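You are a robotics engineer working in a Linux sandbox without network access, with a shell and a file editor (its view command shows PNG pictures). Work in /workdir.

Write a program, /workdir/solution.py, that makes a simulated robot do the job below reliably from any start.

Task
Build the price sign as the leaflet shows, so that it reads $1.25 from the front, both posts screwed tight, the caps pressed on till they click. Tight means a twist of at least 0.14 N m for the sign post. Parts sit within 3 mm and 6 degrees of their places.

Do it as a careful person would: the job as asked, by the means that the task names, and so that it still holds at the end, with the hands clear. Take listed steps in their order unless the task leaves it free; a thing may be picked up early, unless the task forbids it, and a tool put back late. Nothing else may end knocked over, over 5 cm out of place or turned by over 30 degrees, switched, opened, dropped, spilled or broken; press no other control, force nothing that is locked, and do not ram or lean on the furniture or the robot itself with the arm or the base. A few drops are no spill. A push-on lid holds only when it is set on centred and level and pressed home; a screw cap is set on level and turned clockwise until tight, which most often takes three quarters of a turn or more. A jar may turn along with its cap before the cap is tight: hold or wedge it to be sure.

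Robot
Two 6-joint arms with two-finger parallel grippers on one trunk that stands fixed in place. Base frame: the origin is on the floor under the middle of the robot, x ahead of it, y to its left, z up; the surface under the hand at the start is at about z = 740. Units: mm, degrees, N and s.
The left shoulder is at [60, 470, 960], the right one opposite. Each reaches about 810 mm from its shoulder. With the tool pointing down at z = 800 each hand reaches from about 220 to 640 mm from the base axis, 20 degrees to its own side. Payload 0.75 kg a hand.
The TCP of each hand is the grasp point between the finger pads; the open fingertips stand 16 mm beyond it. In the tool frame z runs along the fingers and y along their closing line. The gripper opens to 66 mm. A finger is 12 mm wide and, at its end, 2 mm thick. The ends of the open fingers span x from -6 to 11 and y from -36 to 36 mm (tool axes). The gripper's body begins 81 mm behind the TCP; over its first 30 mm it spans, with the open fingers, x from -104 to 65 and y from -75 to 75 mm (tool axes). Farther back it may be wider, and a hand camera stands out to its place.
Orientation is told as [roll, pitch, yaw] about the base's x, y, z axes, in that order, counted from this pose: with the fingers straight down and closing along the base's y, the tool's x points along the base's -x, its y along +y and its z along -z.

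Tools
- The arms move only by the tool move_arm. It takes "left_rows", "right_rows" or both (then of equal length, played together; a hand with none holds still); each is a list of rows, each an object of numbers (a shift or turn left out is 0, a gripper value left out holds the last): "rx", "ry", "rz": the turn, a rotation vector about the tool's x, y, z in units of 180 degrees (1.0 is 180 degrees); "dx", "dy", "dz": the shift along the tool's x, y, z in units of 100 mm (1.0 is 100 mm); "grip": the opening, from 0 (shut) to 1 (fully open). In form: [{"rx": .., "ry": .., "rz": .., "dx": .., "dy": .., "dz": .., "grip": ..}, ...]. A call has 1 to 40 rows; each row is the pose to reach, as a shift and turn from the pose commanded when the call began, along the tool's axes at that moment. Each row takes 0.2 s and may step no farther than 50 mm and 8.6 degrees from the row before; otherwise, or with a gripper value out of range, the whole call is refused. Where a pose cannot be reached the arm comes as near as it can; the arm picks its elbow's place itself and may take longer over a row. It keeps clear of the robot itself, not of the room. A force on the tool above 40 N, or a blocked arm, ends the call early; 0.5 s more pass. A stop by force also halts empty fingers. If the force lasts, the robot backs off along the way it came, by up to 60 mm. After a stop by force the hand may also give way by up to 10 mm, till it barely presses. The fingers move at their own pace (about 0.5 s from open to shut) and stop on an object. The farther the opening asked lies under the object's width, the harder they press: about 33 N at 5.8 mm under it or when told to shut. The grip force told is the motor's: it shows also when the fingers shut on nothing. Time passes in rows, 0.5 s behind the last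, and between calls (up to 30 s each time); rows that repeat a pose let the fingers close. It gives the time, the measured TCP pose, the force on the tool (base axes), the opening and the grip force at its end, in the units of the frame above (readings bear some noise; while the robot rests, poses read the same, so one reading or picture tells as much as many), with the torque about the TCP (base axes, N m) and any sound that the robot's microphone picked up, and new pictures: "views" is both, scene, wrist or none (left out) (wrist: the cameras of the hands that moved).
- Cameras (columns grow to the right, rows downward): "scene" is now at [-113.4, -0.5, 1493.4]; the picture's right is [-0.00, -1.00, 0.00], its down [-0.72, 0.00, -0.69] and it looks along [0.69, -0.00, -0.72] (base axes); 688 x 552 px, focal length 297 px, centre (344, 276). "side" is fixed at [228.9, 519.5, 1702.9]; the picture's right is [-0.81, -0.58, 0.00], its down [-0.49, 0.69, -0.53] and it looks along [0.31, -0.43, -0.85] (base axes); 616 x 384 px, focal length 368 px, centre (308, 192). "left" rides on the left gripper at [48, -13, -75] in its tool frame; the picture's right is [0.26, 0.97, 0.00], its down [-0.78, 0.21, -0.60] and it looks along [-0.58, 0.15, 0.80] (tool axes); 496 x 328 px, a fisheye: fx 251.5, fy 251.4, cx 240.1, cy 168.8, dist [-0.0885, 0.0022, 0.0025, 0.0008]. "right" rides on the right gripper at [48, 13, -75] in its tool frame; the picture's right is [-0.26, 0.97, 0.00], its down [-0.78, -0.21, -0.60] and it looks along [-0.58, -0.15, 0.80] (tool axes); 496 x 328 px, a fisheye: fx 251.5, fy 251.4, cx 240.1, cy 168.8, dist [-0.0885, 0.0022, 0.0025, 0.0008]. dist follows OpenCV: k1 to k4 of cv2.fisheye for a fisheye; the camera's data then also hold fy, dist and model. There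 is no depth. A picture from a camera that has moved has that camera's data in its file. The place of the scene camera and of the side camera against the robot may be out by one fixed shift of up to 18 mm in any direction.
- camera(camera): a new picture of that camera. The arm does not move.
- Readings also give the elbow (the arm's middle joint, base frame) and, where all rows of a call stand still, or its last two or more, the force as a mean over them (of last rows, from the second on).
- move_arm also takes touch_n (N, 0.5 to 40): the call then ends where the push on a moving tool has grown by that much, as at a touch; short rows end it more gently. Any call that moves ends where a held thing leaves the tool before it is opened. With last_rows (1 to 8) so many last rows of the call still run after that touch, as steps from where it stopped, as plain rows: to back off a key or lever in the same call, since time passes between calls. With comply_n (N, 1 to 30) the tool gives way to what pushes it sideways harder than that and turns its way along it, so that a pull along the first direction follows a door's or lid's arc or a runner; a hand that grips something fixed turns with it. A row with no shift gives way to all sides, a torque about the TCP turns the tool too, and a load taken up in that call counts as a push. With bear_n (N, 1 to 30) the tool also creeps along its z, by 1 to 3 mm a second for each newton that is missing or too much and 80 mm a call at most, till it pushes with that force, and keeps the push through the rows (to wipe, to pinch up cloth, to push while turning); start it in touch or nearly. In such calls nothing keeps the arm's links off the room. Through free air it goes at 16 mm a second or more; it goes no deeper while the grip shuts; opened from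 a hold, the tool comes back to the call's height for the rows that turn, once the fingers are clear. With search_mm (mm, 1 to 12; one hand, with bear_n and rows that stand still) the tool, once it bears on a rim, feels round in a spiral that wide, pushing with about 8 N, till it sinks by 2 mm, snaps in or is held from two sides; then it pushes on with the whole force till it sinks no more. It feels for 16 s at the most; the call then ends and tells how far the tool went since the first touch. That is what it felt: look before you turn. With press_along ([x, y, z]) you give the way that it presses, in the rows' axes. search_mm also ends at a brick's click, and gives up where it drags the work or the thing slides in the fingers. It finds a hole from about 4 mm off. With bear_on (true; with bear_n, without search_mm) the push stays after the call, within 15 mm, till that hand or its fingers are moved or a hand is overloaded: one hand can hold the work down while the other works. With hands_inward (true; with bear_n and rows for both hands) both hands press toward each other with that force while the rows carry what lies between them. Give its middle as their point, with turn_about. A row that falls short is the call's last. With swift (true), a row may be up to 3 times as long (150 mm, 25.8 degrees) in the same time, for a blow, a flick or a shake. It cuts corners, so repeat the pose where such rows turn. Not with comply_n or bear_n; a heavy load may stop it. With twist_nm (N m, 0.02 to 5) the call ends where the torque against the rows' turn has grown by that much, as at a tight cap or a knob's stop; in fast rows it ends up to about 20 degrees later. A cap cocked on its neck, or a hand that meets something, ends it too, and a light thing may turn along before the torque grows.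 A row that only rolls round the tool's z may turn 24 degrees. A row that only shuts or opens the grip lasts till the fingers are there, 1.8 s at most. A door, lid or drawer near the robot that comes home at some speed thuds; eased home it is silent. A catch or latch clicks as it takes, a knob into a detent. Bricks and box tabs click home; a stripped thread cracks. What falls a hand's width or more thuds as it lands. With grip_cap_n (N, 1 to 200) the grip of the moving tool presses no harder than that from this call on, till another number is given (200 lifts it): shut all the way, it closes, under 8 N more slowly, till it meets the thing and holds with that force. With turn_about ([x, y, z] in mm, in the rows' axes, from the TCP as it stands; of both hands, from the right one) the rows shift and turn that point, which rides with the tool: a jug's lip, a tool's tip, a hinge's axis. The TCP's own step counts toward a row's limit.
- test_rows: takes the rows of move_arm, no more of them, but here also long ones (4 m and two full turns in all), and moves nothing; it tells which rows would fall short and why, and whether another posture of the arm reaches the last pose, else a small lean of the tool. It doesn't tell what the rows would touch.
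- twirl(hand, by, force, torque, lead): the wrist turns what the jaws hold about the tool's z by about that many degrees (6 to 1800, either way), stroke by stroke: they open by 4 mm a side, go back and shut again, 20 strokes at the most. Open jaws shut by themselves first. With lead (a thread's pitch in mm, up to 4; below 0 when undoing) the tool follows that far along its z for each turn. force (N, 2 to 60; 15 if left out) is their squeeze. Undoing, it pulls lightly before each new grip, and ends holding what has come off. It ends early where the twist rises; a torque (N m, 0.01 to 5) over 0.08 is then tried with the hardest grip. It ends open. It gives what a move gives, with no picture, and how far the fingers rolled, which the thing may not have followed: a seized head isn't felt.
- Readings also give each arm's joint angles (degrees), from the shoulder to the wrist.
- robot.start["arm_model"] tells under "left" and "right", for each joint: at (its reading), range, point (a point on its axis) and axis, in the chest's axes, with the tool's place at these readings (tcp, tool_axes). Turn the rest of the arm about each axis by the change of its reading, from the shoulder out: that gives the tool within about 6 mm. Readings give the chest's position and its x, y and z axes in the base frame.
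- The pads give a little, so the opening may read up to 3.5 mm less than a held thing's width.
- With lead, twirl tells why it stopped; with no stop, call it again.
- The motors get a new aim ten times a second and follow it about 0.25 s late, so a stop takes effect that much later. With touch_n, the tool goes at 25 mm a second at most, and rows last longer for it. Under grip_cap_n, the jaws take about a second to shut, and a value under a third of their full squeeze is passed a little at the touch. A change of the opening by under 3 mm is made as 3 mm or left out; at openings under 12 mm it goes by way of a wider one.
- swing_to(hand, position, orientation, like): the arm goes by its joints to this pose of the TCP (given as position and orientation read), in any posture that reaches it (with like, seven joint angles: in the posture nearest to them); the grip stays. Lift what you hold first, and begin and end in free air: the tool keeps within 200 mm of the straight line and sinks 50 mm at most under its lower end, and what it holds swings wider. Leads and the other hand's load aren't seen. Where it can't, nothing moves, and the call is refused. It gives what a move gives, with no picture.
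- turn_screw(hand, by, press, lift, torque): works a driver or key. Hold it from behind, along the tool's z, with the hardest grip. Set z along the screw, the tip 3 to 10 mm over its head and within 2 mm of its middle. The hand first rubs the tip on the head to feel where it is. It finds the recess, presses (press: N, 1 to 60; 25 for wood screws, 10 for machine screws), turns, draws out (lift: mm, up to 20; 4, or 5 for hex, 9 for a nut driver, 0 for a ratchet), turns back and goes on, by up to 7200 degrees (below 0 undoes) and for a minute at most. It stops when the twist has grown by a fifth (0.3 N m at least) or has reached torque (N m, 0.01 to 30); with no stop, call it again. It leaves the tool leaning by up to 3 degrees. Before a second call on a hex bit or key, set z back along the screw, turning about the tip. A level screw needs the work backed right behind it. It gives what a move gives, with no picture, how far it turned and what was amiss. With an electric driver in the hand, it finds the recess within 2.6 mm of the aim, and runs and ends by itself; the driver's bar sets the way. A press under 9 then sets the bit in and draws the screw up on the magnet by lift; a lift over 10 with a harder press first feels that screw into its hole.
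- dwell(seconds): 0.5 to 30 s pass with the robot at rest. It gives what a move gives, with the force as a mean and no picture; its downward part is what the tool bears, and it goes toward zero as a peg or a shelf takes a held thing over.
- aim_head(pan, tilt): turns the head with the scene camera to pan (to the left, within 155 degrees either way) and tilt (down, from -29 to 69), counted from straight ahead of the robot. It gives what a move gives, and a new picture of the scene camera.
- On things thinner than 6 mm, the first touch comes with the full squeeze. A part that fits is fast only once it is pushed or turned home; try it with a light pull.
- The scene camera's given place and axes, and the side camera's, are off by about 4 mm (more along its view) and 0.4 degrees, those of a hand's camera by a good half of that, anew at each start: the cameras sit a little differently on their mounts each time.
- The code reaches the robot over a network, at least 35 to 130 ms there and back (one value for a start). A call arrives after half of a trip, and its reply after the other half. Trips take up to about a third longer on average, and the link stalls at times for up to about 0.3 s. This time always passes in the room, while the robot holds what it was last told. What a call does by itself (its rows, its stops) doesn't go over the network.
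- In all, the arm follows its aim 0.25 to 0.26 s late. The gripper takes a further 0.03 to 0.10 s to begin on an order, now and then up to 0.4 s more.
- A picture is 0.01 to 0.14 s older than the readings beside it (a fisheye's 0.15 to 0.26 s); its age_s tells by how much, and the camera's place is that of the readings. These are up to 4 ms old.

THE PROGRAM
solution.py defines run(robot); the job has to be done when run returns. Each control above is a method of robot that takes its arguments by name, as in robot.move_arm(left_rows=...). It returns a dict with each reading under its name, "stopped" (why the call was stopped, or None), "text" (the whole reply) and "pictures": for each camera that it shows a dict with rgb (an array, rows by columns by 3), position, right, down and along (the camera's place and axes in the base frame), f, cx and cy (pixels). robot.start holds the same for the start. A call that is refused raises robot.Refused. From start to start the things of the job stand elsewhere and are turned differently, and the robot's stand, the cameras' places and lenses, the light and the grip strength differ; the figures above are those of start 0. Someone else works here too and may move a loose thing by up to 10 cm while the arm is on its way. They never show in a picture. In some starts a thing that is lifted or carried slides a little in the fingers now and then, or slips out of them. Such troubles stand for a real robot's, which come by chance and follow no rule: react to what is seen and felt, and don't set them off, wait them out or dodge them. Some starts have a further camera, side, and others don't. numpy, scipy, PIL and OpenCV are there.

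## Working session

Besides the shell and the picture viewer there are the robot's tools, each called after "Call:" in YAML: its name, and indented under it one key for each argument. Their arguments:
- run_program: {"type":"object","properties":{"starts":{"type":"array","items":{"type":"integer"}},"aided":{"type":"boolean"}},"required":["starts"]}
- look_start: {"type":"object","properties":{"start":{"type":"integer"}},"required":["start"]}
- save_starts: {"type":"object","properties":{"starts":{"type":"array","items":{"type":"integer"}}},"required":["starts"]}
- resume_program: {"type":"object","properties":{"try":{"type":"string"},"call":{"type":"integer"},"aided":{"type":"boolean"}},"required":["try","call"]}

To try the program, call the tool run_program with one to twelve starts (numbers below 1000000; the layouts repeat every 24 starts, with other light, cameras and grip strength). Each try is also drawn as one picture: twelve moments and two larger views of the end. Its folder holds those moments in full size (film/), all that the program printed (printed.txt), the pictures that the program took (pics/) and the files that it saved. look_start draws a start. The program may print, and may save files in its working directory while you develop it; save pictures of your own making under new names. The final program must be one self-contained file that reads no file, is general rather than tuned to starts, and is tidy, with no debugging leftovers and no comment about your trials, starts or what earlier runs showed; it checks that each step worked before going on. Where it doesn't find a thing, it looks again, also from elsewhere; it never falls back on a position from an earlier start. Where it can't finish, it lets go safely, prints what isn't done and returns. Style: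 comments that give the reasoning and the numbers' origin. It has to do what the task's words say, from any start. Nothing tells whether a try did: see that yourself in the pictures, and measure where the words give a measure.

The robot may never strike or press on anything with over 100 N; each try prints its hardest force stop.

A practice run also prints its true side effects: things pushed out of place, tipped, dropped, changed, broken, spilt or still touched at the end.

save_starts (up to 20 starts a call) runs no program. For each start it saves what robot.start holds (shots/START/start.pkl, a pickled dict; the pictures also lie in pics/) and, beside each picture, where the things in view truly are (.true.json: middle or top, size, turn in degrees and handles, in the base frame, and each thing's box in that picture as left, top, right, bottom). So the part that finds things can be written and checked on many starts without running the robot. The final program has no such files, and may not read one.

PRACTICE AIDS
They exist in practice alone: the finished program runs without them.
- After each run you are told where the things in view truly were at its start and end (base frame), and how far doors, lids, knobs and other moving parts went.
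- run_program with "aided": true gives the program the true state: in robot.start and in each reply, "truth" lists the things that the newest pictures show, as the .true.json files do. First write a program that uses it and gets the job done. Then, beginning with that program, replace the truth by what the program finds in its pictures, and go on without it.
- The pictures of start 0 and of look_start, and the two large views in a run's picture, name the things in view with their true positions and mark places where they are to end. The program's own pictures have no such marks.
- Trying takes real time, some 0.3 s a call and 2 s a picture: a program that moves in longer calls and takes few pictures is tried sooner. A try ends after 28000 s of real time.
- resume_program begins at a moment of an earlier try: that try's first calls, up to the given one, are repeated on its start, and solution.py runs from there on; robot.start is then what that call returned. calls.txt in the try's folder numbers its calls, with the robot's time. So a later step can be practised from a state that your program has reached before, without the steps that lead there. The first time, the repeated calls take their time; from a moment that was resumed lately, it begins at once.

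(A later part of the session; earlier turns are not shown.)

```bash
cd /workdir && cat src/g_arm.py src/h_room.py
```

```text
# ---------------------------------------------------------------------------
# The arms: where they truly are, and how to bring them somewhere.
# ---------------------------------------------------------------------------

# How far an arm is off its readings, from fitting pictures in many postures: joint offsets, their
# change with the angle (sine, cosine), the gears' play, the arm's foot, and the tool's seat.
PLAY = np.array([0.04, 0.04, 0.04, 0.22, 0.08, 0.26])
ARM_SIGMAS = np.r_[0.7, 0.7, 0.8, 1.5, 1.4, 1.6, np.full(12, 0.2), PLAY, sigmas(4.5, 0.2), sigmas(0.5, 0.2)]
# A moving joint trails its command by this many degrees (friction).
FRICTION = np.array([0.13, 0.74, 0.40, 0.10, 0.20, 0.16])
# Degrees that each joint gives for a N m, from pulling at a heavy thing.
SOFTNESS = np.array([0.8, 0.25, 0.27, 2.0, 1.3, 6.0])
# The joints' ranges, less a reserve; the elbow and the wrist are kept off their straight postures.
LOWEST = np.array([-150.0, -95.0, 26.0, -168.0, 18.0, -168.0])
HIGHEST = np.array([150.0, 67.0, 168.0, 168.0, 120.0, 168.0])


class Stuck(Exception):
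    """A step did not work; the caller looks again and retries."""


def sag(hand, q):
    """What the command must differ from q to bear the arm's weight; fitted to moves in free air."""
    J = jacobian(hand, q)
    down = -forward(hand, q)[2, :3]
    levers = down @ (J[:3] + np.radians(np.cross(J[3:].T, -110 * UP)).T) * 57.3  # of the hand's middle, mm
    return np.array([0, -0.004, -0.0015, -0.012, -0.007, 0]) * levers + (0, 0.77, 0, 0, 0, 0)


def give(hand, q, force):
    """What the command must differ from q for the tool to push with a force (base axes)."""
    return SOFTNESS * ((force @ forward(hand, q)[:3, :3]) @ jacobian(hand, q)[:3]) * 0.0573


class Arm:
    def __init__(self, hand):
        self.hand = hand
        self.errors = np.zeros(len(ARM_SIGMAS))
        self.q = self.command = self.opening = self.slots = self.camera = None
        self.offset = np.zeros(6)  # what sag() misses, learnt from the last moves
        self.held = None

    def bent(self, q):
        e, a = self.errors, np.radians(q)
        return q + e[:6] + e[6:12] * np.sin(a) + e[12:18] * np.cos(a) + e[18:24]

    def pose_at(self, q):
        foot = pose(SHOULDER[self.hand])
        return (foot @ nudge(self.errors[24:30]) @ inverse(foot) @ forward(self.hand, self.bent(q))
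                @ nudge(self.errors[30:]))

    def refresh(self):
        self.pose = self.pose_at(self.q)

    def slope(self, size):
        J, a = jacobian(self.hand, self.bent(self.q)), np.radians(self.q)
        rows = np.zeros((6, size))
        rows[:, self.slots] = np.c_[J, J * np.sin(a), J * np.cos(a), J,
                                    transfer(shifted(self.pose, -SHOULDER[self.hand])), np.eye(6)]
        return rows

    def correct(self, step):
        self.errors = self.errors + step
        self.refresh()

    def aim(self, T, rounds=2):
        """The joint readings at which the tool is truly at T, or None if that is out of reach."""
        read = T
        for _ in range(rounds):
            q = joints(self.hand, read)
            if q is None:
                return None
            read = read @ inverse(self.pose_at(q)) @ T
        return joints(self.hand, read)

    def solids(self, q=None, opening=None):
        q = self.q if q is None else q
        upper, fore, _ = links(self.hand, q)
        return (hand_solids(self.hand, self.pose_at(q), self.opening if opening is None else opening)
                + [(FOREARM_SOLID, fore), (UPPER_ARM_SOLID, upper)])


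def reserve(q):
    """Degrees left to the nearest joint limit; below 0 if the posture is not to be used."""
    return -1.0 if q is None else float(np.minimum(q - LOWEST, HIGHEST - q).min())


def row_of(start, T):
    return dict(zip(("dx", "dy", "dz", "rx", "ry", "rz"), (gap(start, T) / sigmas(100.0, 180.0)).tolist()))


class Rig:
    """The robot's controls, with the arms' state kept up to date."""

    def __init__(self, robot):
        self.robot, self.belief = robot, Belief()
        self.arms = {hand: Arm(hand) for hand in HANDS}
        self.left, self.right = self.arms.values()
        for arm in self.arms.values():
            self.belief.add(arm, ARM_SIGMAS)
            arm.camera = self.belief.add(Body("camera", MOUNT[arm.hand], arm), sigmas((1.6, 1.3, 2.8), 0.25))
        self.read(robot.start)

    def other(self, arm):
        return self.arms[OTHER[arm.hand]]

    def read(self, reply):
        self.reply = reply
        for arm in self.arms.values():
            q = joints(arm.hand, read_pose(reply, arm.hand))
            told = np.delete(reply[arm.hand + "_joint angles"], 2)
            if q is None or np.abs(q - told).max() > 3:
                q = told
            if arm.q is not None:
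                # A joint that has moved may have crossed its play.
                kept = np.exp(-np.maximum(np.abs(q - arm.q) - 0.1, 0) / 1.0)
                slots = slice(arm.slots.start + 18, arm.slots.start + 24)
                self.belief.rewrite(slots, np.eye(len(self.belief.spread))[slots] * kept[:, None],
                                    PLAY * np.sqrt(1 - kept ** 2))
                arm.errors[18:24] *= kept
            arm.q, arm.opening = q, reply[arm.hand + "_grip_width"]
            arm.refresh()
        return reply

    def call(self, name, **arguments):
        return self.read(getattr(self.robot, name)(**arguments))

    def swing(self, arm, q):
        """A move by the joints through free air; after it the commanded pose is known."""
        arm.command = T = forward(arm.hand, q + sag(arm.hand, q))
        self.call("swing_to", hand=arm.hand, position=T[:3, 3].tolist(), like=np.insert(q, 2, 0).tolist(),
                  orientation=Rotation.from_matrix(T[:3, :3] @ DOWN).as_euler("xyz", degrees=True).tolist())

    def play(self, arm, commands, opening=None, **options):
        """Sends commanded poses as rows. Gives why the call stopped, or None."""
        for first in range(0, len(commands), 40):
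            part = commands[first:first + 40]
            rows = [row_of(arm.command, T) for T in part]
            if opening is not None:
                rows[0]["grip"] = float(np.clip(opening / FULL_OPENING, 0, 1))
            reply = self.call("move_arm", **{arm.hand + "_rows": rows}, **options)
            arm.command = read_pose(reply, arm.hand) if reply["stopped"] else part[-1]
            if reply["stopped"]:
                return reply["stopped"]
        return None

    def follow(self, arm, path, speed, opening=None, push=None, **options):
        """Goes along joint postures at about speed mm/s, easing in and out. The command leads each joint
        by its sag and by its friction in the direction it moves, so that the arm arrives where asked.
        push is a force that the tool is to exert on the way."""
        hand, path = arm.hand, np.array([arm.q, *path])
        poses = [forward(hand, q) for q in path]
        steps = np.array([gap(A, B) for A, B in zip(poses, poses[1:])])
        # In rows of 0.2 s; a degree counts as 5 mm, which keeps the turns within the rows' limit.
        rows = np.r_[0, np.cumsum(np.maximum(length(steps[:, :3]), 5 * length(steps[:, 3:])) + 1e-6)] / (0.2 * speed)
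        count = int(np.ceil(rows[-1] + min(rows[-1], 2.0)))
        ease = np.minimum(np.arange(count) + 1, np.arange(count, 0, -1)).clip(max=3)
        way = np.array([np.interp(np.cumsum(ease) / ease.sum() * rows[-1], rows, column) for column in path.T]).T
        commanded = joints(hand, arm.command)
        lead = np.zeros(6) if commanded is None else commanded - arm.q - sag(hand, arm.q) - arm.offset
        lead, turned, commands, moving = np.clip(lead, -FRICTION, FRICTION), arm.q.copy(), [], np.zeros(6, bool)
        for q in way:
            moves = np.abs(q - turned) > 0.05
            lead, turned = np.where(moves, np.sign(q - turned) * FRICTION, lead), np.where(moves, q, turned)
            moving |= moves
            strain = 0.0 if push is None else give(hand, q, push)
            commands.append(forward(hand, q + sag(hand, q) + arm.offset + lead + strain))
        stopped = self.play(arm, in_steps(arm.command, commands), opening, **options)
        miss = path[-1] - arm.q
        if not stopped and not options and push is None and np.abs(miss).max() < 2.0:
            # Half of a miss is the scatter of single moves, so only half is learnt.
            arm.offset = np.clip(arm.offset + 0.5 * miss * moving, -2.5, 2.5)
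        return stopped

    def line(self, arm, goal, start=None, step=12.0):
        """Postures along the straight way to a true tool pose, or None if one is out of reach."""
        start = arm.pose if start is None else start
        way = gap(start, goal)
        count = int(max(length(way[:3]), 3 * length(way[3:])) / step) + 1
        path = [arm.aim(between(start, goal, (i + 1) / count)) for i in range(count)]
        return None if any(reserve(q) < -6 or q is None for q in path) else path

    def slide(self, arm, goal, speed=60.0, opening=None, **options):
        path = self.line(arm, goal)
        if path is None:
            raise Stuck("a straight move is out of reach")
        return self.follow(arm, path, speed, opening, **options)

    def relax(self, arm):
        """Takes the strain off the arm, so that it does not spring when it lets go."""
        self.play(arm, in_steps(arm.command, [forward(arm.hand, arm.q + sag(arm.hand, arm.q) + arm.offset)]))

    def grip(self, arm, opening, **options):
        return self.play(arm, [arm.command] * 2, opening, **options)


def in_steps(start, commands):
    """The same commands, with rows put in between where a step would be too long for one."""
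    rows = []
    for T in commands:
        way = gap(start, T)
        count = int(max(length(way[:3]) / 48, length(way[3:]) / 8.3)) + 1
        rows += [between(start, T, (i + 1) / count) for i in range(count)]
        start = T
    return rows


# ---------------------------------------------------------------------------
# The room: what is in the way, free paths, and looking.
# ---------------------------------------------------------------------------

# The robot's own deck, the wall on the left, and the leaflets that lean back behind the kit.
FIXTURES = [(Shape().block((-400, 185), (-700, 700), (600, 835), 60), pose()),
            (Shape().block((-400, 1100), (725, 800), (600, 1600), 200), pose()),
            (Shape().solid([(x, y, z) for x, z in ((748, TABLE), (1000, TABLE), (880, 1015), (1000, 1015))
                            for y in (-280, 400)], 60), pose())]
NEIGHBOUR_KIT = Shape().block((270, 1000), (-330, 330), (0, 150), 60)  # in the tile rack's frame
POST_SURROUND = Shape().pillar(0, 0, 40, 0, POST_TOP + 10)
REST = {hand: joints(hand, pose((265, -ROLL_SIGN[hand] * 430, 1040), tool_axes())) for hand in HANDS}


class Room(Rig):
    def __init__(self, robot):
        super().__init__(robot)
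        self.bodies = []

    def add(self, kind, place, sigma, parent=None):
        self.bodies.append(self.belief.add(Body(kind, place, parent), sigma))
        return self.bodies[-1]

    def all(self, *kinds):
        return [body for body in self.bodies if body.kind in kinds]

    def obstacles(self, arm, skip=(), wary=False, other_arm=True):
        """What the arm must not touch. Wary, it gives the standing posts, which tip easily, a wide berth."""
        found = FIXTURES + [(NEIGHBOUR_KIT, rack.pose) for rack in self.all("rack")]
        for body in self.bodies:
            if body not in skip and not body.rides_on(arm) and (other_arm or not body.rides_on(self.other(arm))):
                loose_post = wary and body.kind == "post" and body.parent is None
                found.append((POST_SURROUND if loose_post else body.shape, body.pose))
        return found + self.other(arm).solids() if other_arm else found

    def room(self, arm, q, obstacles, far, opening=None, load=True):
        """The clearance of the arm, and of what it holds, in a posture."""
        solids = arm.solids(q, opening)
        if load and arm.held is not None:
            solids.append((arm.held.shape, arm.pose_at(q) @ arm.held.place))
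        return clearance(solids, obstacles, min(far, above_table(solids)))

    def free(self, arm, path, obstacles, margin, ends):
        """Whether a path of postures keeps the margin; near its ends it may be as tight as they are."""
        points = np.array([forward(arm.hand, q)[:3, 3] for q in path])
        travel = np.r_[0, np.cumsum(length(np.diff(points, axis=0)) + 2 * np.abs(np.diff(path, axis=0)).max(1))]
        needed = np.minimum(margin, np.minimum(ends[0] + 0.1 * travel, ends[1] + 0.1 * (travel[-1] - travel)) - 2)
        order = sorted(range(len(path)), key=lambda i: i % 4)
        return all(self.room(arm, path[i], obstacles, margin) >= needed[i] for i in order)

    def route(self, arm, goal, wary):
        """Postures from here to the goal, by way of postures that lift the hand as little as will do."""
        obstacles, margin = self.obstacles(arm, wary=wary), 35 if wary else 14
        ends = [self.room(arm, q, obstacles, margin) for q in (arm.q, goal)]
        if wary and min(ends) < 0:
            obstacles = self.obstacles(arm)
            ends = [self.room(arm, q, obstacles, margin) for q in (arm.q, goal)]
        lifts = (0, 40, 80, 130, 190, 260)
        starts, goals = ({lift: raised(arm.hand, q, lift) for lift in lifts} for q in (arm.q, goal))
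        for first, second in sorted(itertools.product(lifts, lifts), key=sum):
            if starts[first] is not None and goals[second] is not None:
                path = joint_line(arm.hand, [arm.q, starts[first], goals[second], goal])
                if self.free(arm, path, obstacles, margin, ends):
                    return path[1:]
        return None

    def travel(self, arm, goal, opening=None, onward=0.0):
        """Goes to a posture or a true tool pose by a free path. The other arm gives way, also for
        the stretch that the tool is to go onward from there."""
        q = arm.aim(goal) if np.ndim(goal) == 2 else goal
        if reserve(q) < -6 or q is None:
            raise Stuck("a pose is out of the %s arm's reach" % arm.hand)
        self.make_room(arm, [q, joints(arm.hand, forward(arm.hand, q) @ pose((0, 0, onward)))])
        path = self.route(arm, q, True)
        if path is None:
            self.withdraw(self.other(arm))
            path = self.route(arm, q, True) or self.route(arm, q, False)
        if path is None:
            raise Stuck("no free path for the %s arm" % arm.hand)
        stopped = self.follow(arm, path, 150 if arm.held else 200, opening)
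        if stopped:
            raise Stuck("the %s arm was stopped: %s" % (arm.hand, stopped))

    def make_room(self, arm, postures):
        other = self.other(arm)
        if any(clearance(arm.solids(q, FULL_OPENING), other.solids(), 40) < 40 for q in postures if q is not None):
            self.withdraw(other)

    def withdraw(self, arm):
        if np.abs(arm.q - REST[arm.hand]).max() < 5:
            return
        path = self.route(arm, REST[arm.hand], True) or self.route(arm, REST[arm.hand], False)
        if path is None or self.follow(arm, path, 200):
            raise Stuck("the %s arm could not withdraw" % arm.hand)

    def picture(self, arm):
        view = View(self.robot.camera(camera=arm.hand)["pictures"][arm.hand])
        mask_fingers(view, arm.camera.place, arm.opening)
        return view

    def hiders(self, camera, body):
        found = [(other.shape, other.pose) for other in self.bodies if other is not body and not other.lost]
        for arm in self.arms.values():
            if arm is not camera.parent:
                found += [solid for solid in arm.solids() if solid[0] is not LENS_SOLID]
        return found + FIXTURES[:1]

    def look(self, *arms):
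        """Takes a picture with each of these hands and fits all that they show.
        Gives for each body in view the best share of its outline that was found."""
        self.call("dwell", seconds=0.5)
        shares = {}
        for arm, view in [(arm, self.picture(arm)) for arm in arms]:
            for body, share in self.study(view, arm.camera).items():
                shares[body] = max(share, shares.get(body, 0.0))
        return shares

    def study(self, view, camera, far=480):
        back, shares = inverse(camera.pose), {}
        near = [body for body in self.bodies if not body.lost and length((back @ body.pose)[:3, 3]) < far]
        # Large, plain things first: once they have placed the camera, small ones are not mistaken.
        for body in sorted(near, key=lambda body: FITTING_ORDER.index(body.kind)):
            share = self.belief.fit(view, camera, body, self.hiders(camera, body))
            if share is not None:
                shares[body] = share
        return shares

    def calibrate_camera(self, arm):
        """The open fingers show how the camera sits on the hand."""
        view = View(self.robot.camera(camera=arm.hand)["pictures"][arm.hand])
        fingers = Shape()
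        fingers.edges = np.vstack([FINGER_OUTLINE[side].edges + np.eye(14)[1] * side * arm.opening / 2
                                   for side in (-1, 1)])
        hand = self.belief.add(Body("fingers", pose(), arm), np.zeros(6))
        self.belief.fit(view, arm.camera, hand, [], fingers)


FITTING_ORDER = ["base", "rack", "stand", "header card", "tile rail", "grooved rail", "foot card", "tile",
                 "point tile", "cap", "post"]


def above_table(solids):
    return min(np.min(shape.skin @ T[2, :3]) + T[2, 3] for shape, T in solids) - TABLE


def raised(hand, q, by):
    """The posture with the tool so much higher, and drawn in as far as the arm's reach requires."""
    T = forward(hand, q)
    inward = unit((SHOULDER[hand] - T[:3, 3] + T[:3, 2] * WRIST_TO_TCP) * (1, 1, 0))
    for share in (0, 0.25, 0.5, 1):
        lifted = joints(hand, shifted(T, by * (UP + share * inward))) if by else q
        if lifted is not None and reserve(lifted) >= min(0, reserve(q)) and np.abs(lifted - q).max() < 100:
            return lifted
    return None


def joint_line(hand, corners):
    path = [corners[0]]
    for a, b in zip(corners, corners[1:]):
        span = np.abs(b - a) @ (9, 9, 7, 2.5, 3.5, 1.8)  # about how many mm the hand's far points move
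        if span > 1e-6:
            path += list(np.linspace(a, b, int(span / 22) + 2)[1:])
    return path if len(path) > 1 else path * 2
```

```bash
cd /workdir && cat src/j_handling.py src/k_site.py
```

```text
# ---------------------------------------------------------------------------
# Handling: choosing a grip that serves at both ends of a move, taking, and setting down.
# ---------------------------------------------------------------------------

PAD_MIDDLE, FINGERTIP = 3.0, 17.0  # x of the pads' middle and z of their ends, in the tool's frame
ROUND = ("post", "cap")
COMPASS = range(0, 360, 30)


class Grip:
    """The tool's pose in a part's frame: point lies between the pads, depth mm from the TCP toward the tips."""

    def __init__(self, point, yaw, pitch, depth, width, gape, cost, lean=0.0):
        self.point, self.yaw, self.pitch, self.width, self.cost = np.array(point, float), yaw, pitch, width, cost
        self.opening = width + gape
        self.place = pose(point, tool_axes(yaw, pitch)) @ pose((-PAD_MIDDLE, 0, -depth))
        # Leaning is for the approach alone; the shutting fingers set the part square again.
        self.approach = pose(point, tool_axes(yaw, pitch) @ rot_x(lean)) @ pose((-PAD_MIDDLE, 0, -depth))


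def rail_grips():
    return [Grip((x, 0, 11), yaw, pitch, depth, 21, 20, abs(x) / 30 + abs(pitch) / 25 + (pitch < 0) + depth / 3)
            for x in (0, -20, 20, -50, 50, -80, 80) for yaw in (0, 180)
            for pitch in (0, 15, 30, 45, 58, -15, -30, -45) for depth in (9, 12)]


def tile_grips(width):
    """By the edges from the front: only a tool that points forward reaches the rack's back row."""
    return [Grip((0, 0, 66), 90, pitch, 10.5, width, 11, abs(pitch - 44) / 6) for pitch in (32, 38, 44, 50)]


def card_grips(height, xs):
    return [Grip((x, 0, height), yaw, pitch, 8, 4, 18, abs(x) / 20 + abs(pitch) / 15 + abs(lean) / 3, lean)
            for x in xs for yaw in (0, 180) for pitch in (0, 15, 30, -15, -30) for lean in (0, -4, 4, -7, 7)]


GRIPS = {
    # Upright, the post's axis is the wrist's, so that a roll of the wrist screws it in.
    "post": [Grip((2, 0, 93) @ rot_z(-yaw) * (-1, -1, 1), yaw, 0, 0, 12.6, 26, 0) for yaw in COMPASS]
    + [Grip((0, 0, 78), yaw, pitch, 4, 12.6, 26, 1 + abs(pitch) / 30 + (pitch < 0))
       for yaw in COMPASS for pitch in (25, 45, 60, 75, -45, -60, -75)],
    "cap": [Grip((0, 0, 7), yaw, pitch, depth, 20, 20, pitch / 15 + depth / 3)
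            for yaw in COMPASS for pitch in (0, 15, 30, 45) for depth in (12, 14)],
    "tile rail": rail_grips(),
    "grooved rail": rail_grips(),
    "tile": tile_grips(36),
    "point tile": tile_grips(20),
    "header card": card_grips(71, (0, -20, 20)),
    "foot card": card_grips(38, (0,)),
}


class Errand:
    """Where a part is to go: poses that are equally good, the height of the straight way down to them,
    the hands that may bring it, and the grips that suit."""

    def __init__(self, places, rise, hands=HANDS, suits=lambda grip: True, play=8.0):
        self.places, self.rise, self.hands, self.suits, self.play = places, rise, hands, suits, play


def spun(kind, place):
    """The poses in which a part looks the same."""
    turns = COMPASS if kind in ROUND else (0, 180) if kind.endswith("rail") else (0,)
    return [place @ pose(R=rot_z(angle)) for angle in turns]


def stand_off(shape, grip):
    """How far back along its fingers the tool must be to have them 20 mm clear of the part."""
    points = carry(inverse(grip.place), shape.skin)
    return FINGERTIP + 20 - min(points[np.abs(points[:, 0]) < 25, 2].min(), 0)


def footprint(body):
    """Points of a thing's outline on the table."""
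    return carry(body.pose, body.shape.skin)[:, :2]


class Handling(Room):
    def ease(self, arm, tools, obstacles, opening):
        """How comfortable these tool poses are (larger is better), or None if one is not possible."""
        postures = []
        for T in tools:
            postures.append(arm.aim(T, 1))
            if reserve(postures[-1]) < 0 or np.abs(postures[-1] - postures[0]).max() > 70:
                return None
        room = 16.0
        for q in postures:
            solids = arm.solids(q, opening)
            if above_table(solids[:2]) < 1.2 or above_table(solids[2:]) < 10:
                return None
            # The fingers' place is known best, so they may come closest.
            room = min(room, clearance(solids[2:], obstacles, room + 4) - 4, clearance(solids[:2], obstacles, room))
            if room < 1.0:
                return None
        return room / 5 + min(20, *map(reserve, postures)) / 6

    def ease_of_taking(self, arm, part, place, grip):
        tool = place @ grip.approach
        tools = [tool, tool @ pose((0, 0, -stand_off(part.shape, grip))), shifted(tool, 25 * UP)]
        return self.ease(arm, tools, self.obstacles(arm, [part], other_arm=False), grip.opening)

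    def easiest_place(self, arm, part, grip, errand):
        obstacles, best = self.obstacles(arm, [part], other_arm=False), (None, None)
        for place in errand.places:
            tool = place @ grip.place
            tools = [tool, shifted(tool, errand.rise * UP), tool @ pose((0, 0, -stand_off(part.shape, grip) + 15))]
            ease = self.ease(arm, tools, obstacles, grip.width + errand.play)
            if ease is not None:
                # Of equally easy poses the one that leaves the wrist near the middle of its range.
                ease -= abs(joints(arm.hand, tool @ pose((0, 0, -3)))[5]) / 200 if part.kind in ROUND else 0
                best = max(best, (ease, place), key=lambda pair: -99 if pair[0] is None else pair[0])
        return best

    def takings(self, part, place, errand, most):
        """The best few (score, arm, grip) with which the part can be taken from a place."""
        found = []
        for grip in sorted(filter(errand.suits, GRIPS[part.kind]), key=lambda grip: grip.cost):
            if len(found) >= most and grip.cost > 6.6 - sorted(score for score, _, _ in found)[-most]:
                break  # no ease can make up for this cost
            for hand in errand.hands:
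                ease = self.ease_of_taking(self.arms[hand], part, place, grip)
                if ease is not None:
                    roll = joints(hand, place @ grip.approach @ pose((0, 0, -6)))
                    found.append((ease - grip.cost - (0 if roll is None else abs(roll[5]) / 150), self.arms[hand], grip))
        return sorted(found, key=lambda item: -item[0])

    def choose(self, part, errand, takings, tries=4):
        """The (arm, grip, place) that is best over both ends, or None."""
        found = []
        for score, arm, grip in takings:
            ease, place = self.easiest_place(arm, part, grip, errand)
            if ease is not None:
                found.append((score + ease, arm, grip, place))
                if len(found) >= tries:
                    break
        return max(found, key=lambda item: item[0])[1:] if found else None

    def spots(self, part, keep_clear, toward):
        """Free places on the table, those nearest to a point first."""
        others = [footprint(body) for body in self.bodies if body is not part and body.parent is None]
        taken = cKDTree(np.vstack(others + [keep_clear]))
        yaws = (0,) if part.kind in ROUND else range(-90, 90, 15)
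        grid = itertools.product(range(240, 580, 20), range(-360, 620, 20), yaws)
        outline, berth = part.shape.skin[part.shape.skin[:, 2] == 0][::3], 55 if part.kind in ROUND else 28
        for x, y, yaw in sorted(grid, key=lambda spot: length(spot[:2] - np.array(toward))):
            points = carry(standing(x, y, yaw), outline)[:, :2]
            if points[:, 0].min() > 215 and points[:, 1].min() > -400 and taken.query(points)[0].min() > berth:
                yield standing(x, y, yaw)

    def relocate(self, part, keep_clear, toward, then=None):
        """Sets a part down near a point, if possible where it can be taken for the errand that follows."""
        takings = self.takings(part, part.pose, Errand([], 0), 12)[:30]
        fallback = None
        for spot in itertools.islice(self.spots(part, keep_clear, toward), 60):
            step = self.choose(part, Errand(spun(part.kind, spot), 30, play=20), takings, 2)
            fallback = fallback or step
            if step and (then is None or self.choose(part, then, self.takings(part, spot, then, 2), 1)):
                break
        else:
            step = fallback
        if step is None:
            raise Stuck("the %s cannot be moved from where it is" % part.kind)
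        arm, grip, place = step
        self.take(arm, part, grip)
        self.set_down(arm, grip, place)

    def fetch(self, part, errand, keep_clear, toward):
        """Takes a part in a grip that suits the errand, if need be after setting it down within reach."""
        for _ in range(3):
            step = self.choose(part, errand, self.takings(part, part.pose, errand, 4))
            if step:
                self.take(step[0], part, step[1])
                return step
            self.relocate(part, keep_clear, toward, errand)
        raise Stuck("no grip on the %s suits" % part.kind)

    def steer(self, arm, goal, within, tries=4):
        """Small moves until the tool is within so many mm of goal(), which a look may have changed."""
        for _ in range(tries):
            miss = gap(arm.pose, goal())
            if length(miss[:3]) < within and length(miss[3:]) < max(0.5, within):
                break
            self.slide(arm, goal(), 40)

    def confirm(self, part, *arms):
        if self.look(*arms).get(part, 0.0) < 0.45:
            part.lost = True
            raise Stuck("the %s is not where it was" % part.kind)

    def close_in(self, arm, part, grip):
        """Brings the open fingers round a part, looking twice on the way."""
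        away = stand_off(part.shape, grip)

        def goal(back=0.0):
            return part.pose @ grip.approach @ pose((0, 0, -back))

        self.travel(arm, goal(away + 15), FULL_OPENING, away + 15)
        self.confirm(part, arm)
        self.slide(arm, goal(away - 12), 70, grip.opening)
        self.confirm(part, arm)
        self.steer(arm, lambda: goal(away - 12), 2.0, 2)
        if self.slide(arm, goal(), 50):
            raise Stuck("the fingers ran into something at the %s" % part.kind)
        self.steer(arm, goal, 1.2, 2)

    def clasp(self, arm, grip, what):
        self.grip(arm, 0)
        if not grip.width - 3.5 < arm.opening < grip.width + 2:
            raise Stuck("the fingers shut to %.1f mm on the %s" % (arm.opening, what))

    def take(self, arm, part, grip):
        self.close_in(arm, part, grip)
        self.clasp(arm, grip, part.kind)
        self.belief.attach(part, arm, sigmas(1.0, 2.0))
        arm.held = part
        self.square_up(arm, grip)
        self.slide(arm, shifted(arm.pose, 25 * UP), 50)
        self.check_hold(arm)

    def square_up(self, arm, grip):
        """The pads have centred the part and turned its faces to theirs."""
        part = arm.held
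        seat = part.place @ grip.place
        ideal = pose((seat[0, 3], 0, seat[2, 3]), rot_y(turn_of(seat[:3, :3])[1])) @ inverse(grip.place)
        spread = transfer(inverse(grip.place))
        self.belief.put(part, arm, ideal, np.zeros(6))
        self.belief.spread[part.slots, part.slots] = spread @ np.diag(sigmas((1.2, 0.4, 1.2), (0.7, 2.0, 0.7)) ** 2) @ spread.T

    def check_hold(self, arm):
        self.confirm(arm.held, arm)

    def tool_for(self, arm, place):
        """The tool's pose that brings the held part to a place."""
        return place @ inverse(arm.held.place)

    def let_go(self, arm, opening, parent=None, sigma=sigmas(1.0, 1.0)):
        part, arm.held = arm.held, None
        self.grip(arm, opening)
        self.belief.attach(part, parent, sigma)

    def back_off(self, arm, by):
        for share in (1.0, 0.7, 0.4):
            path = self.line(arm, arm.pose @ pose((0, 0, -by * share)))
            if path:
                return self.follow(arm, path, 80)

    def set_down(self, arm, grip, place):
        part = arm.held
        self.travel(arm, self.tool_for(arm, shifted(place, 25 * UP)))
        self.check_hold(arm)
        self.slide(arm, self.tool_for(arm, shifted(place, 5 * UP)), 50)
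        self.slide(arm, self.tool_for(arm, shifted(place, -1.5 * UP)), 25, touch_n=15)
        self.let_go(arm, grip.opening)
        self.lay(part, part.pose, 1.5)
        self.back_off(arm, stand_off(part.shape, grip))
        self.confirm(part, arm)

    def lay(self, part, near, sigma):
        """The part stands on the table, about at near."""
        self.belief.put(part, None, standing(near[0, 3], near[1, 3], yaw_of(near)),
                        sigmas((sigma + 2, sigma + 2, 0.1), (0.05, 0.05, 0 if part.kind in ROUND else sigma)))


# ---------------------------------------------------------------------------
# Bringing the base to where both arms can work on it. It is too wide for the fingers,
# so it is slid over the table by its studs.
# ---------------------------------------------------------------------------

# The left arm must stand upright over both studs, and the right one must face the slots.
SITE = (370.0, 135.0, -28.0)
STUDS = np.array([(-STUD_X, STUD_Y), (STUD_X, STUD_Y)])
BASE_HALF = np.array([132.0, 47.5])
FRICTION_RADIUS = 110.0  # of the base on the table; it decides how the base swings behind a stud
SLIDING_FORCE = 9.0
REGRIP_COST, CLEARING_COST = 200.0, 700.0  # in mm of sliding


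def on_base(states, points):
    """Where points of the base lie for each of its states (x, y, yaw)."""
    c, s = np.cos(np.radians(states[:, 2:3])), np.sin(np.radians(states[:, 2:3]))
    x, y = np.asarray(points, float).T
    return np.stack([states[:, 0:1] + c * x - s * y, states[:, 1:2] + s * x + c * y], -1)


def from_base(states, points):
    """For each state of the base, how far each point lies from it."""
    c, s = np.cos(np.radians(states[:, 2:3])), np.sin(np.radians(states[:, 2:3]))
    x, y = points[:, 0] - states[:, 0:1], points[:, 1] - states[:, 1:2]
    return np.hypot(np.maximum(np.abs(c * x + s * y) - BASE_HALF[0], 0),
                    np.maximum(np.abs(c * y - s * x) - BASE_HALF[1], 0))


BASE_CORNERS = BASE_HALF * [(1, 1), (1, -1), (-1, -1), (-1, 1)]


def site_reserve(states):
    """By how many mm a state of the base is within what the later steps need."""
    left = 572 - length(on_base(states, STUDS) - SHOULDER["left"][:2]).max(1)
    wrists = on_base(states, [(x, STUD_Y - 141) for x in SLOT_X[::4]])  # the right one's, pitched by 45 degrees
    right = 578 - length(wrists - SHOULDER["right"][:2]).max(1)
    deck = on_base(states, BASE_CORNERS)[..., 0].min(1) - 200
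    return np.min([left, right, deck, 2 * (20 - np.abs(wrap(states[:, 2] - SITE[2])))], 0)


def slides():
    """Short pulls at either stud: the stud, the pull's length, and, in the base's frame,
    the base's step (x, y, yaw) and the force that it takes (x, y)."""
    found = []
    for stud, reach, angle in itertools.product((0, 1), (24.0, 9.0), np.radians(COMPASS)):
        across = np.array([-STUDS[stud, 1], STUDS[stud, 0]])
        pull = reach * np.array([np.cos(angle), np.sin(angle)])
        # Dry friction: the base turns by the pull's moment over the friction radius squared.
        force = np.linalg.solve(np.eye(2) + np.outer(across, across) / FRICTION_RADIUS ** 2, pull)
        yaw = np.degrees(across @ force / FRICTION_RADIUS ** 2)
        found.append((stud, reach, *(STUDS[stud] + pull - rot_z(yaw)[:2, :2] @ STUDS[stud]), yaw,
                      *(SLIDING_FORCE * force / np.hypot(length(force), across @ force / FRICTION_RADIUS))))
    return np.array(found)


SLIDES = slides()


def plan_slide(start, fixed, loose, barred):
    """A* over the base's states. loose lists (points, berth, is tall) of things that can be cleared away;
    the studs in barred cannot be taken at the start. Gives the states, the slides between them,
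    and the indices of the things in the way."""
    steps, first = SLIDES, np.array([start])
    berths = [min(berth, from_base(first, points).min() - 2) for points, berth, _ in loose]
    wall = min(12, from_base(first, fixed).min() - 2)
    deck = min(205, on_base(first, BASE_CORNERS)[..., 0].min() - 2)
    site = on_base(np.array([SITE]), STUDS)
    nodes = np.zeros((1000000, 9))  # x, y, yaw, stud, things hit (bits), cost, parent, is a goal, last slide
    nodes[0], count = (*start, -1, 0, 0, -1, 0, 0), 1
    cheapest = np.full((100, 100, 72, 2), np.inf)  # for cells of 10 mm and 5 degrees
    waiting, guesses = np.array([0]), np.zeros(1)
    while len(waiting) and count < len(nodes) - 300 * len(steps):
        order = np.argsort(guesses)
        now = min(300, np.sum(guesses <= guesses[order[0]] + 25))
        batch, waiting, guesses = waiting[order[:now]], waiting[order[now:]], guesses[order[now:]]
        if nodes[batch, 7].any():
            way = [nodes[batch[nodes[batch, 7] > 0][0]]]
            while way[0][6] >= 0:
                way.insert(0, nodes[int(way[0][6])])
            way = np.array(way)
            return way[:, :3], steps[way[1:, 8].astype(int)], [i for i in range(len(loose)) if int(way[-1, 4]) >> i & 1]
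        old, step = np.repeat(nodes[batch], len(steps), 0), np.tile(steps, (len(batch), 1))
        new = np.c_[on_base(nodes[batch], steps[:, 2:4]).reshape(-1, 2), old[:, 2] + step[:, 4], step[:, 0], old[:, 4:6],
                    np.repeat(batch, len(steps)), 0 * old[:, 0], np.tile(np.arange(len(steps)), len(batch))]
        held = np.where(step[:, :1] == 0, *on_base(new, STUDS).swapaxes(0, 1))
        reach = np.min([length(held - SHOULDER[hand][:2]) for hand in HANDS], 0)
        # The fingers have to be set anew for another stud, and also where the force takes another line.
        change = 1 - np.abs(np.sum(unit(step[:, 5:]) * unit(steps[old[:, 8].astype(int), 5:]), 1))
        new[:, 5] += (step[:, 1] * (1 + np.maximum(reach - 570, 0) / 60) + 2
                      + REGRIP_COST * np.where(old[:, 3] == step[:, 0], 0.6 * np.sqrt(np.abs(change)), 1))
        cells = np.ravel_multi_index(np.round(new[:, :4] / (10, 10, 5, 1)).astype(int).T, cheapest.shape, "wrap")
        corners = on_base(new, BASE_CORNERS)[..., 0]
        keep = ((new[:, 5] < cheapest.flat[cells] - 10) & (reach < 700) & (held[:, 0] > 245) & (corners.min(1) > deck)
                & (corners.max(1) < 740) & ~((old[:, 3] < 0) & np.isin(step[:, 0], barred)))
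        keep[keep] = from_base(new[keep], fixed).min(1) > wall
        new, held, cells = new[keep], held[keep], cells[keep]
        studs, goal, hit = on_base(new, STUDS), site_reserve(new) > 9, new[:, 4].astype(int)
        for i, (points, berth, tall) in enumerate(loose):
            near = from_base(new, points).min(1) < np.where(goal, berth + 6, berths[i])
            if tall:  # in the way of the hand as well
                near |= np.where(goal, length(studs - points.mean(0)).min(1), length(held - points.mean(0))) < 80
            new[:, 5] += CLEARING_COST * (near & (hit >> i & 1 == 0))
            hit |= near.astype(int) << i
        new[:, 4], new[:, 7] = hit, goal
        order = np.argsort(new[:, 5])
        order = order[np.unique(cells[order], return_index=True)[1]]
        order = order[new[order, 5] < cheapest.flat[cells[order]] - 10]
        cheapest.flat[cells[order]] = new[order, 5]
        new, fresh = new[order], count + np.arange(len(order))
        nodes[fresh], count = new, count + len(order)
        # A degree of turn takes about 4 mm of pull.
        ahead = np.maximum(1.3 * (length(studs[order] - site).max(1) - 25), 4.5 * (np.abs(wrap(new[:, 2] - SITE[2])) - 15))
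        waiting, guesses = np.r_[waiting, fresh], np.r_[guesses, new[:, 5] + np.maximum(ahead, 0)]
    raise Stuck("the base has no way to its working place")


def thinned(points, cell=14.0):
    return points[np.unique(np.round(points / cell), axis=0, return_index=True)[1]]


def state_of(body):
    return np.array([*body.pose[:2, 3], yaw_of(body.pose)])


class Siting(Handling):
    def place_base(self, base):
        barred = []
        for _ in range(30):
            loose = [body for body in self.bodies if body.parent is None and body.kind in GRIPS]
            things = [(thinned(footprint(body)), 24 if body.kind == "post" else 14, body.kind == "post") for body in loose]
            start = state_of(base)
            if site_reserve(start[None])[0] > 0:
                return
            fixed = thinned(np.vstack([footprint(body) for body in self.all("rack", "stand")]), 25)
            states, steps, hit = plan_slide(start, fixed, things, barred)
            swept = thinned(on_base(states, base.shape.skin[:, :2]).reshape(-1, 2))
            if hit:
                self.clear_away(min((loose[i] for i in hit), key=lambda body: body.kind != "post"), swept)
            elif self.pull(base, states, steps):
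                barred = []
            elif barred:
                self.clear_away(min(self.all("post"), key=lambda post: from_base(states[:1], footprint(post)).min()), swept)
                barred = []
            else:
                barred = [steps[0, 0]]
        raise Stuck("the base does not come to its working place")

    def clear_away(self, part, swept):
        self.relocate(part, swept, (380, 400) if part.kind in ROUND else (300, -20))

    def stud_grip(self, base, places, steps):
        """The (number of steps, arm, grip) that gets the base farthest."""
        options = []
        for arm, yaw, pitch in itertools.product(self.arms.values(), range(0, 360, 15), (0, 20, 35, 48)):
            grip = Grip((*STUDS[int(steps[0, 0])], 25.5 + pitch / 40), yaw, pitch, 9 + pitch / 30, 7.6, 24, pitch / 20)
            # Pulled along the pads rather than across them, the stud creeps by up to 13 % of the way.
            along = np.abs(steps[:, 5:] @ rot_z(yaw)[:2, 0]) / SLIDING_FORCE
            creep = np.cumsum(steps[:, 1] * 0.13 * np.maximum(along - 0.35, 0.03) / 0.55)
            path = [joints(arm.hand, places[0] @ grip.place)]
            for place in places[1:1 + np.sum(creep < 4)]:
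                q = joints(arm.hand, place @ grip.place)
                if min(reserve(q), reserve(path[0])) < 4 or np.abs(q - path[-1]).max() > 45:
                    break
                path.append(q)
            if len(path) > 1:
                options.append((len(path) - grip.cost / 3 - creep[len(path) - 2] / 3 - abs(path[0][5]) / 300, path, arm, grip))
        best = (-99.0, 0, None, None)
        for score, path, arm, grip in sorted(options, key=lambda option: -option[0]):
            if score > best[0] and self.ease_of_taking(arm, base, base.pose, grip) is not None:
                obstacles = self.obstacles(arm, [base], other_arm=False)
                free = np.argmax([self.room(arm, q, obstacles, 12, 8) < 10 for q in path[1:]] + [True])
                if free and score + 1 + free - len(path) > best[0]:
                    best = (score + 1 + free - len(path), free, arm, grip)
        return best[1:]

    def pull(self, base, states, steps):
        """Slides the base through as many of the states as one grip on a stud allows."""
        other = (steps[:, 0] != steps[0, 0]) | (np.abs(states[1:, 2] - states[0, 2]) > 75)
        steps = steps[:np.argmax(np.r_[other, True])]
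        places = [standing(*state) for state in states[:len(steps) + 1]]
        count, arm, grip = self.stud_grip(base, places, steps)
        if arm is None:
            return False
        self.make_room(arm, [joints(arm.hand, place @ grip.place) for place in places[:count + 1]])
        self.close_in(arm, base, grip)
        self.clasp(arm, grip, "stud")
        seat, now = inverse(base.pose) @ arm.pose, base.pose @ inverse(places[0])
        effort, stopped = 1.0, None
        for i in list(range(count)) + [count - 1]:
            goal = now @ places[i + 1] @ seat
            q, force = arm.aim(goal), places[i][:3, :2] @ steps[i, 5:]
            stopped = q is None or self.follow(arm, [q], 70, push=effort * force)
            if stopped:
                break
            # The force is only known roughly: go by how far the hand is left behind.
            strain = give(arm.hand, q, force) / np.sqrt(SOFTNESS)
            effort = np.clip(effort + 0.7 * ((q - arm.q) / np.sqrt(SOFTNESS)) @ strain / (strain @ strain), 0.3, 1.8)
        self.relax(arm)
        self.grip(arm, grip.opening)
        self.lay(base, arm.pose @ inverse(seat), 6.0)
        self.back_off(arm, 70)
        self.grip(arm, FULL_OPENING)
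        self.confirm(base, arm)
        return True
```

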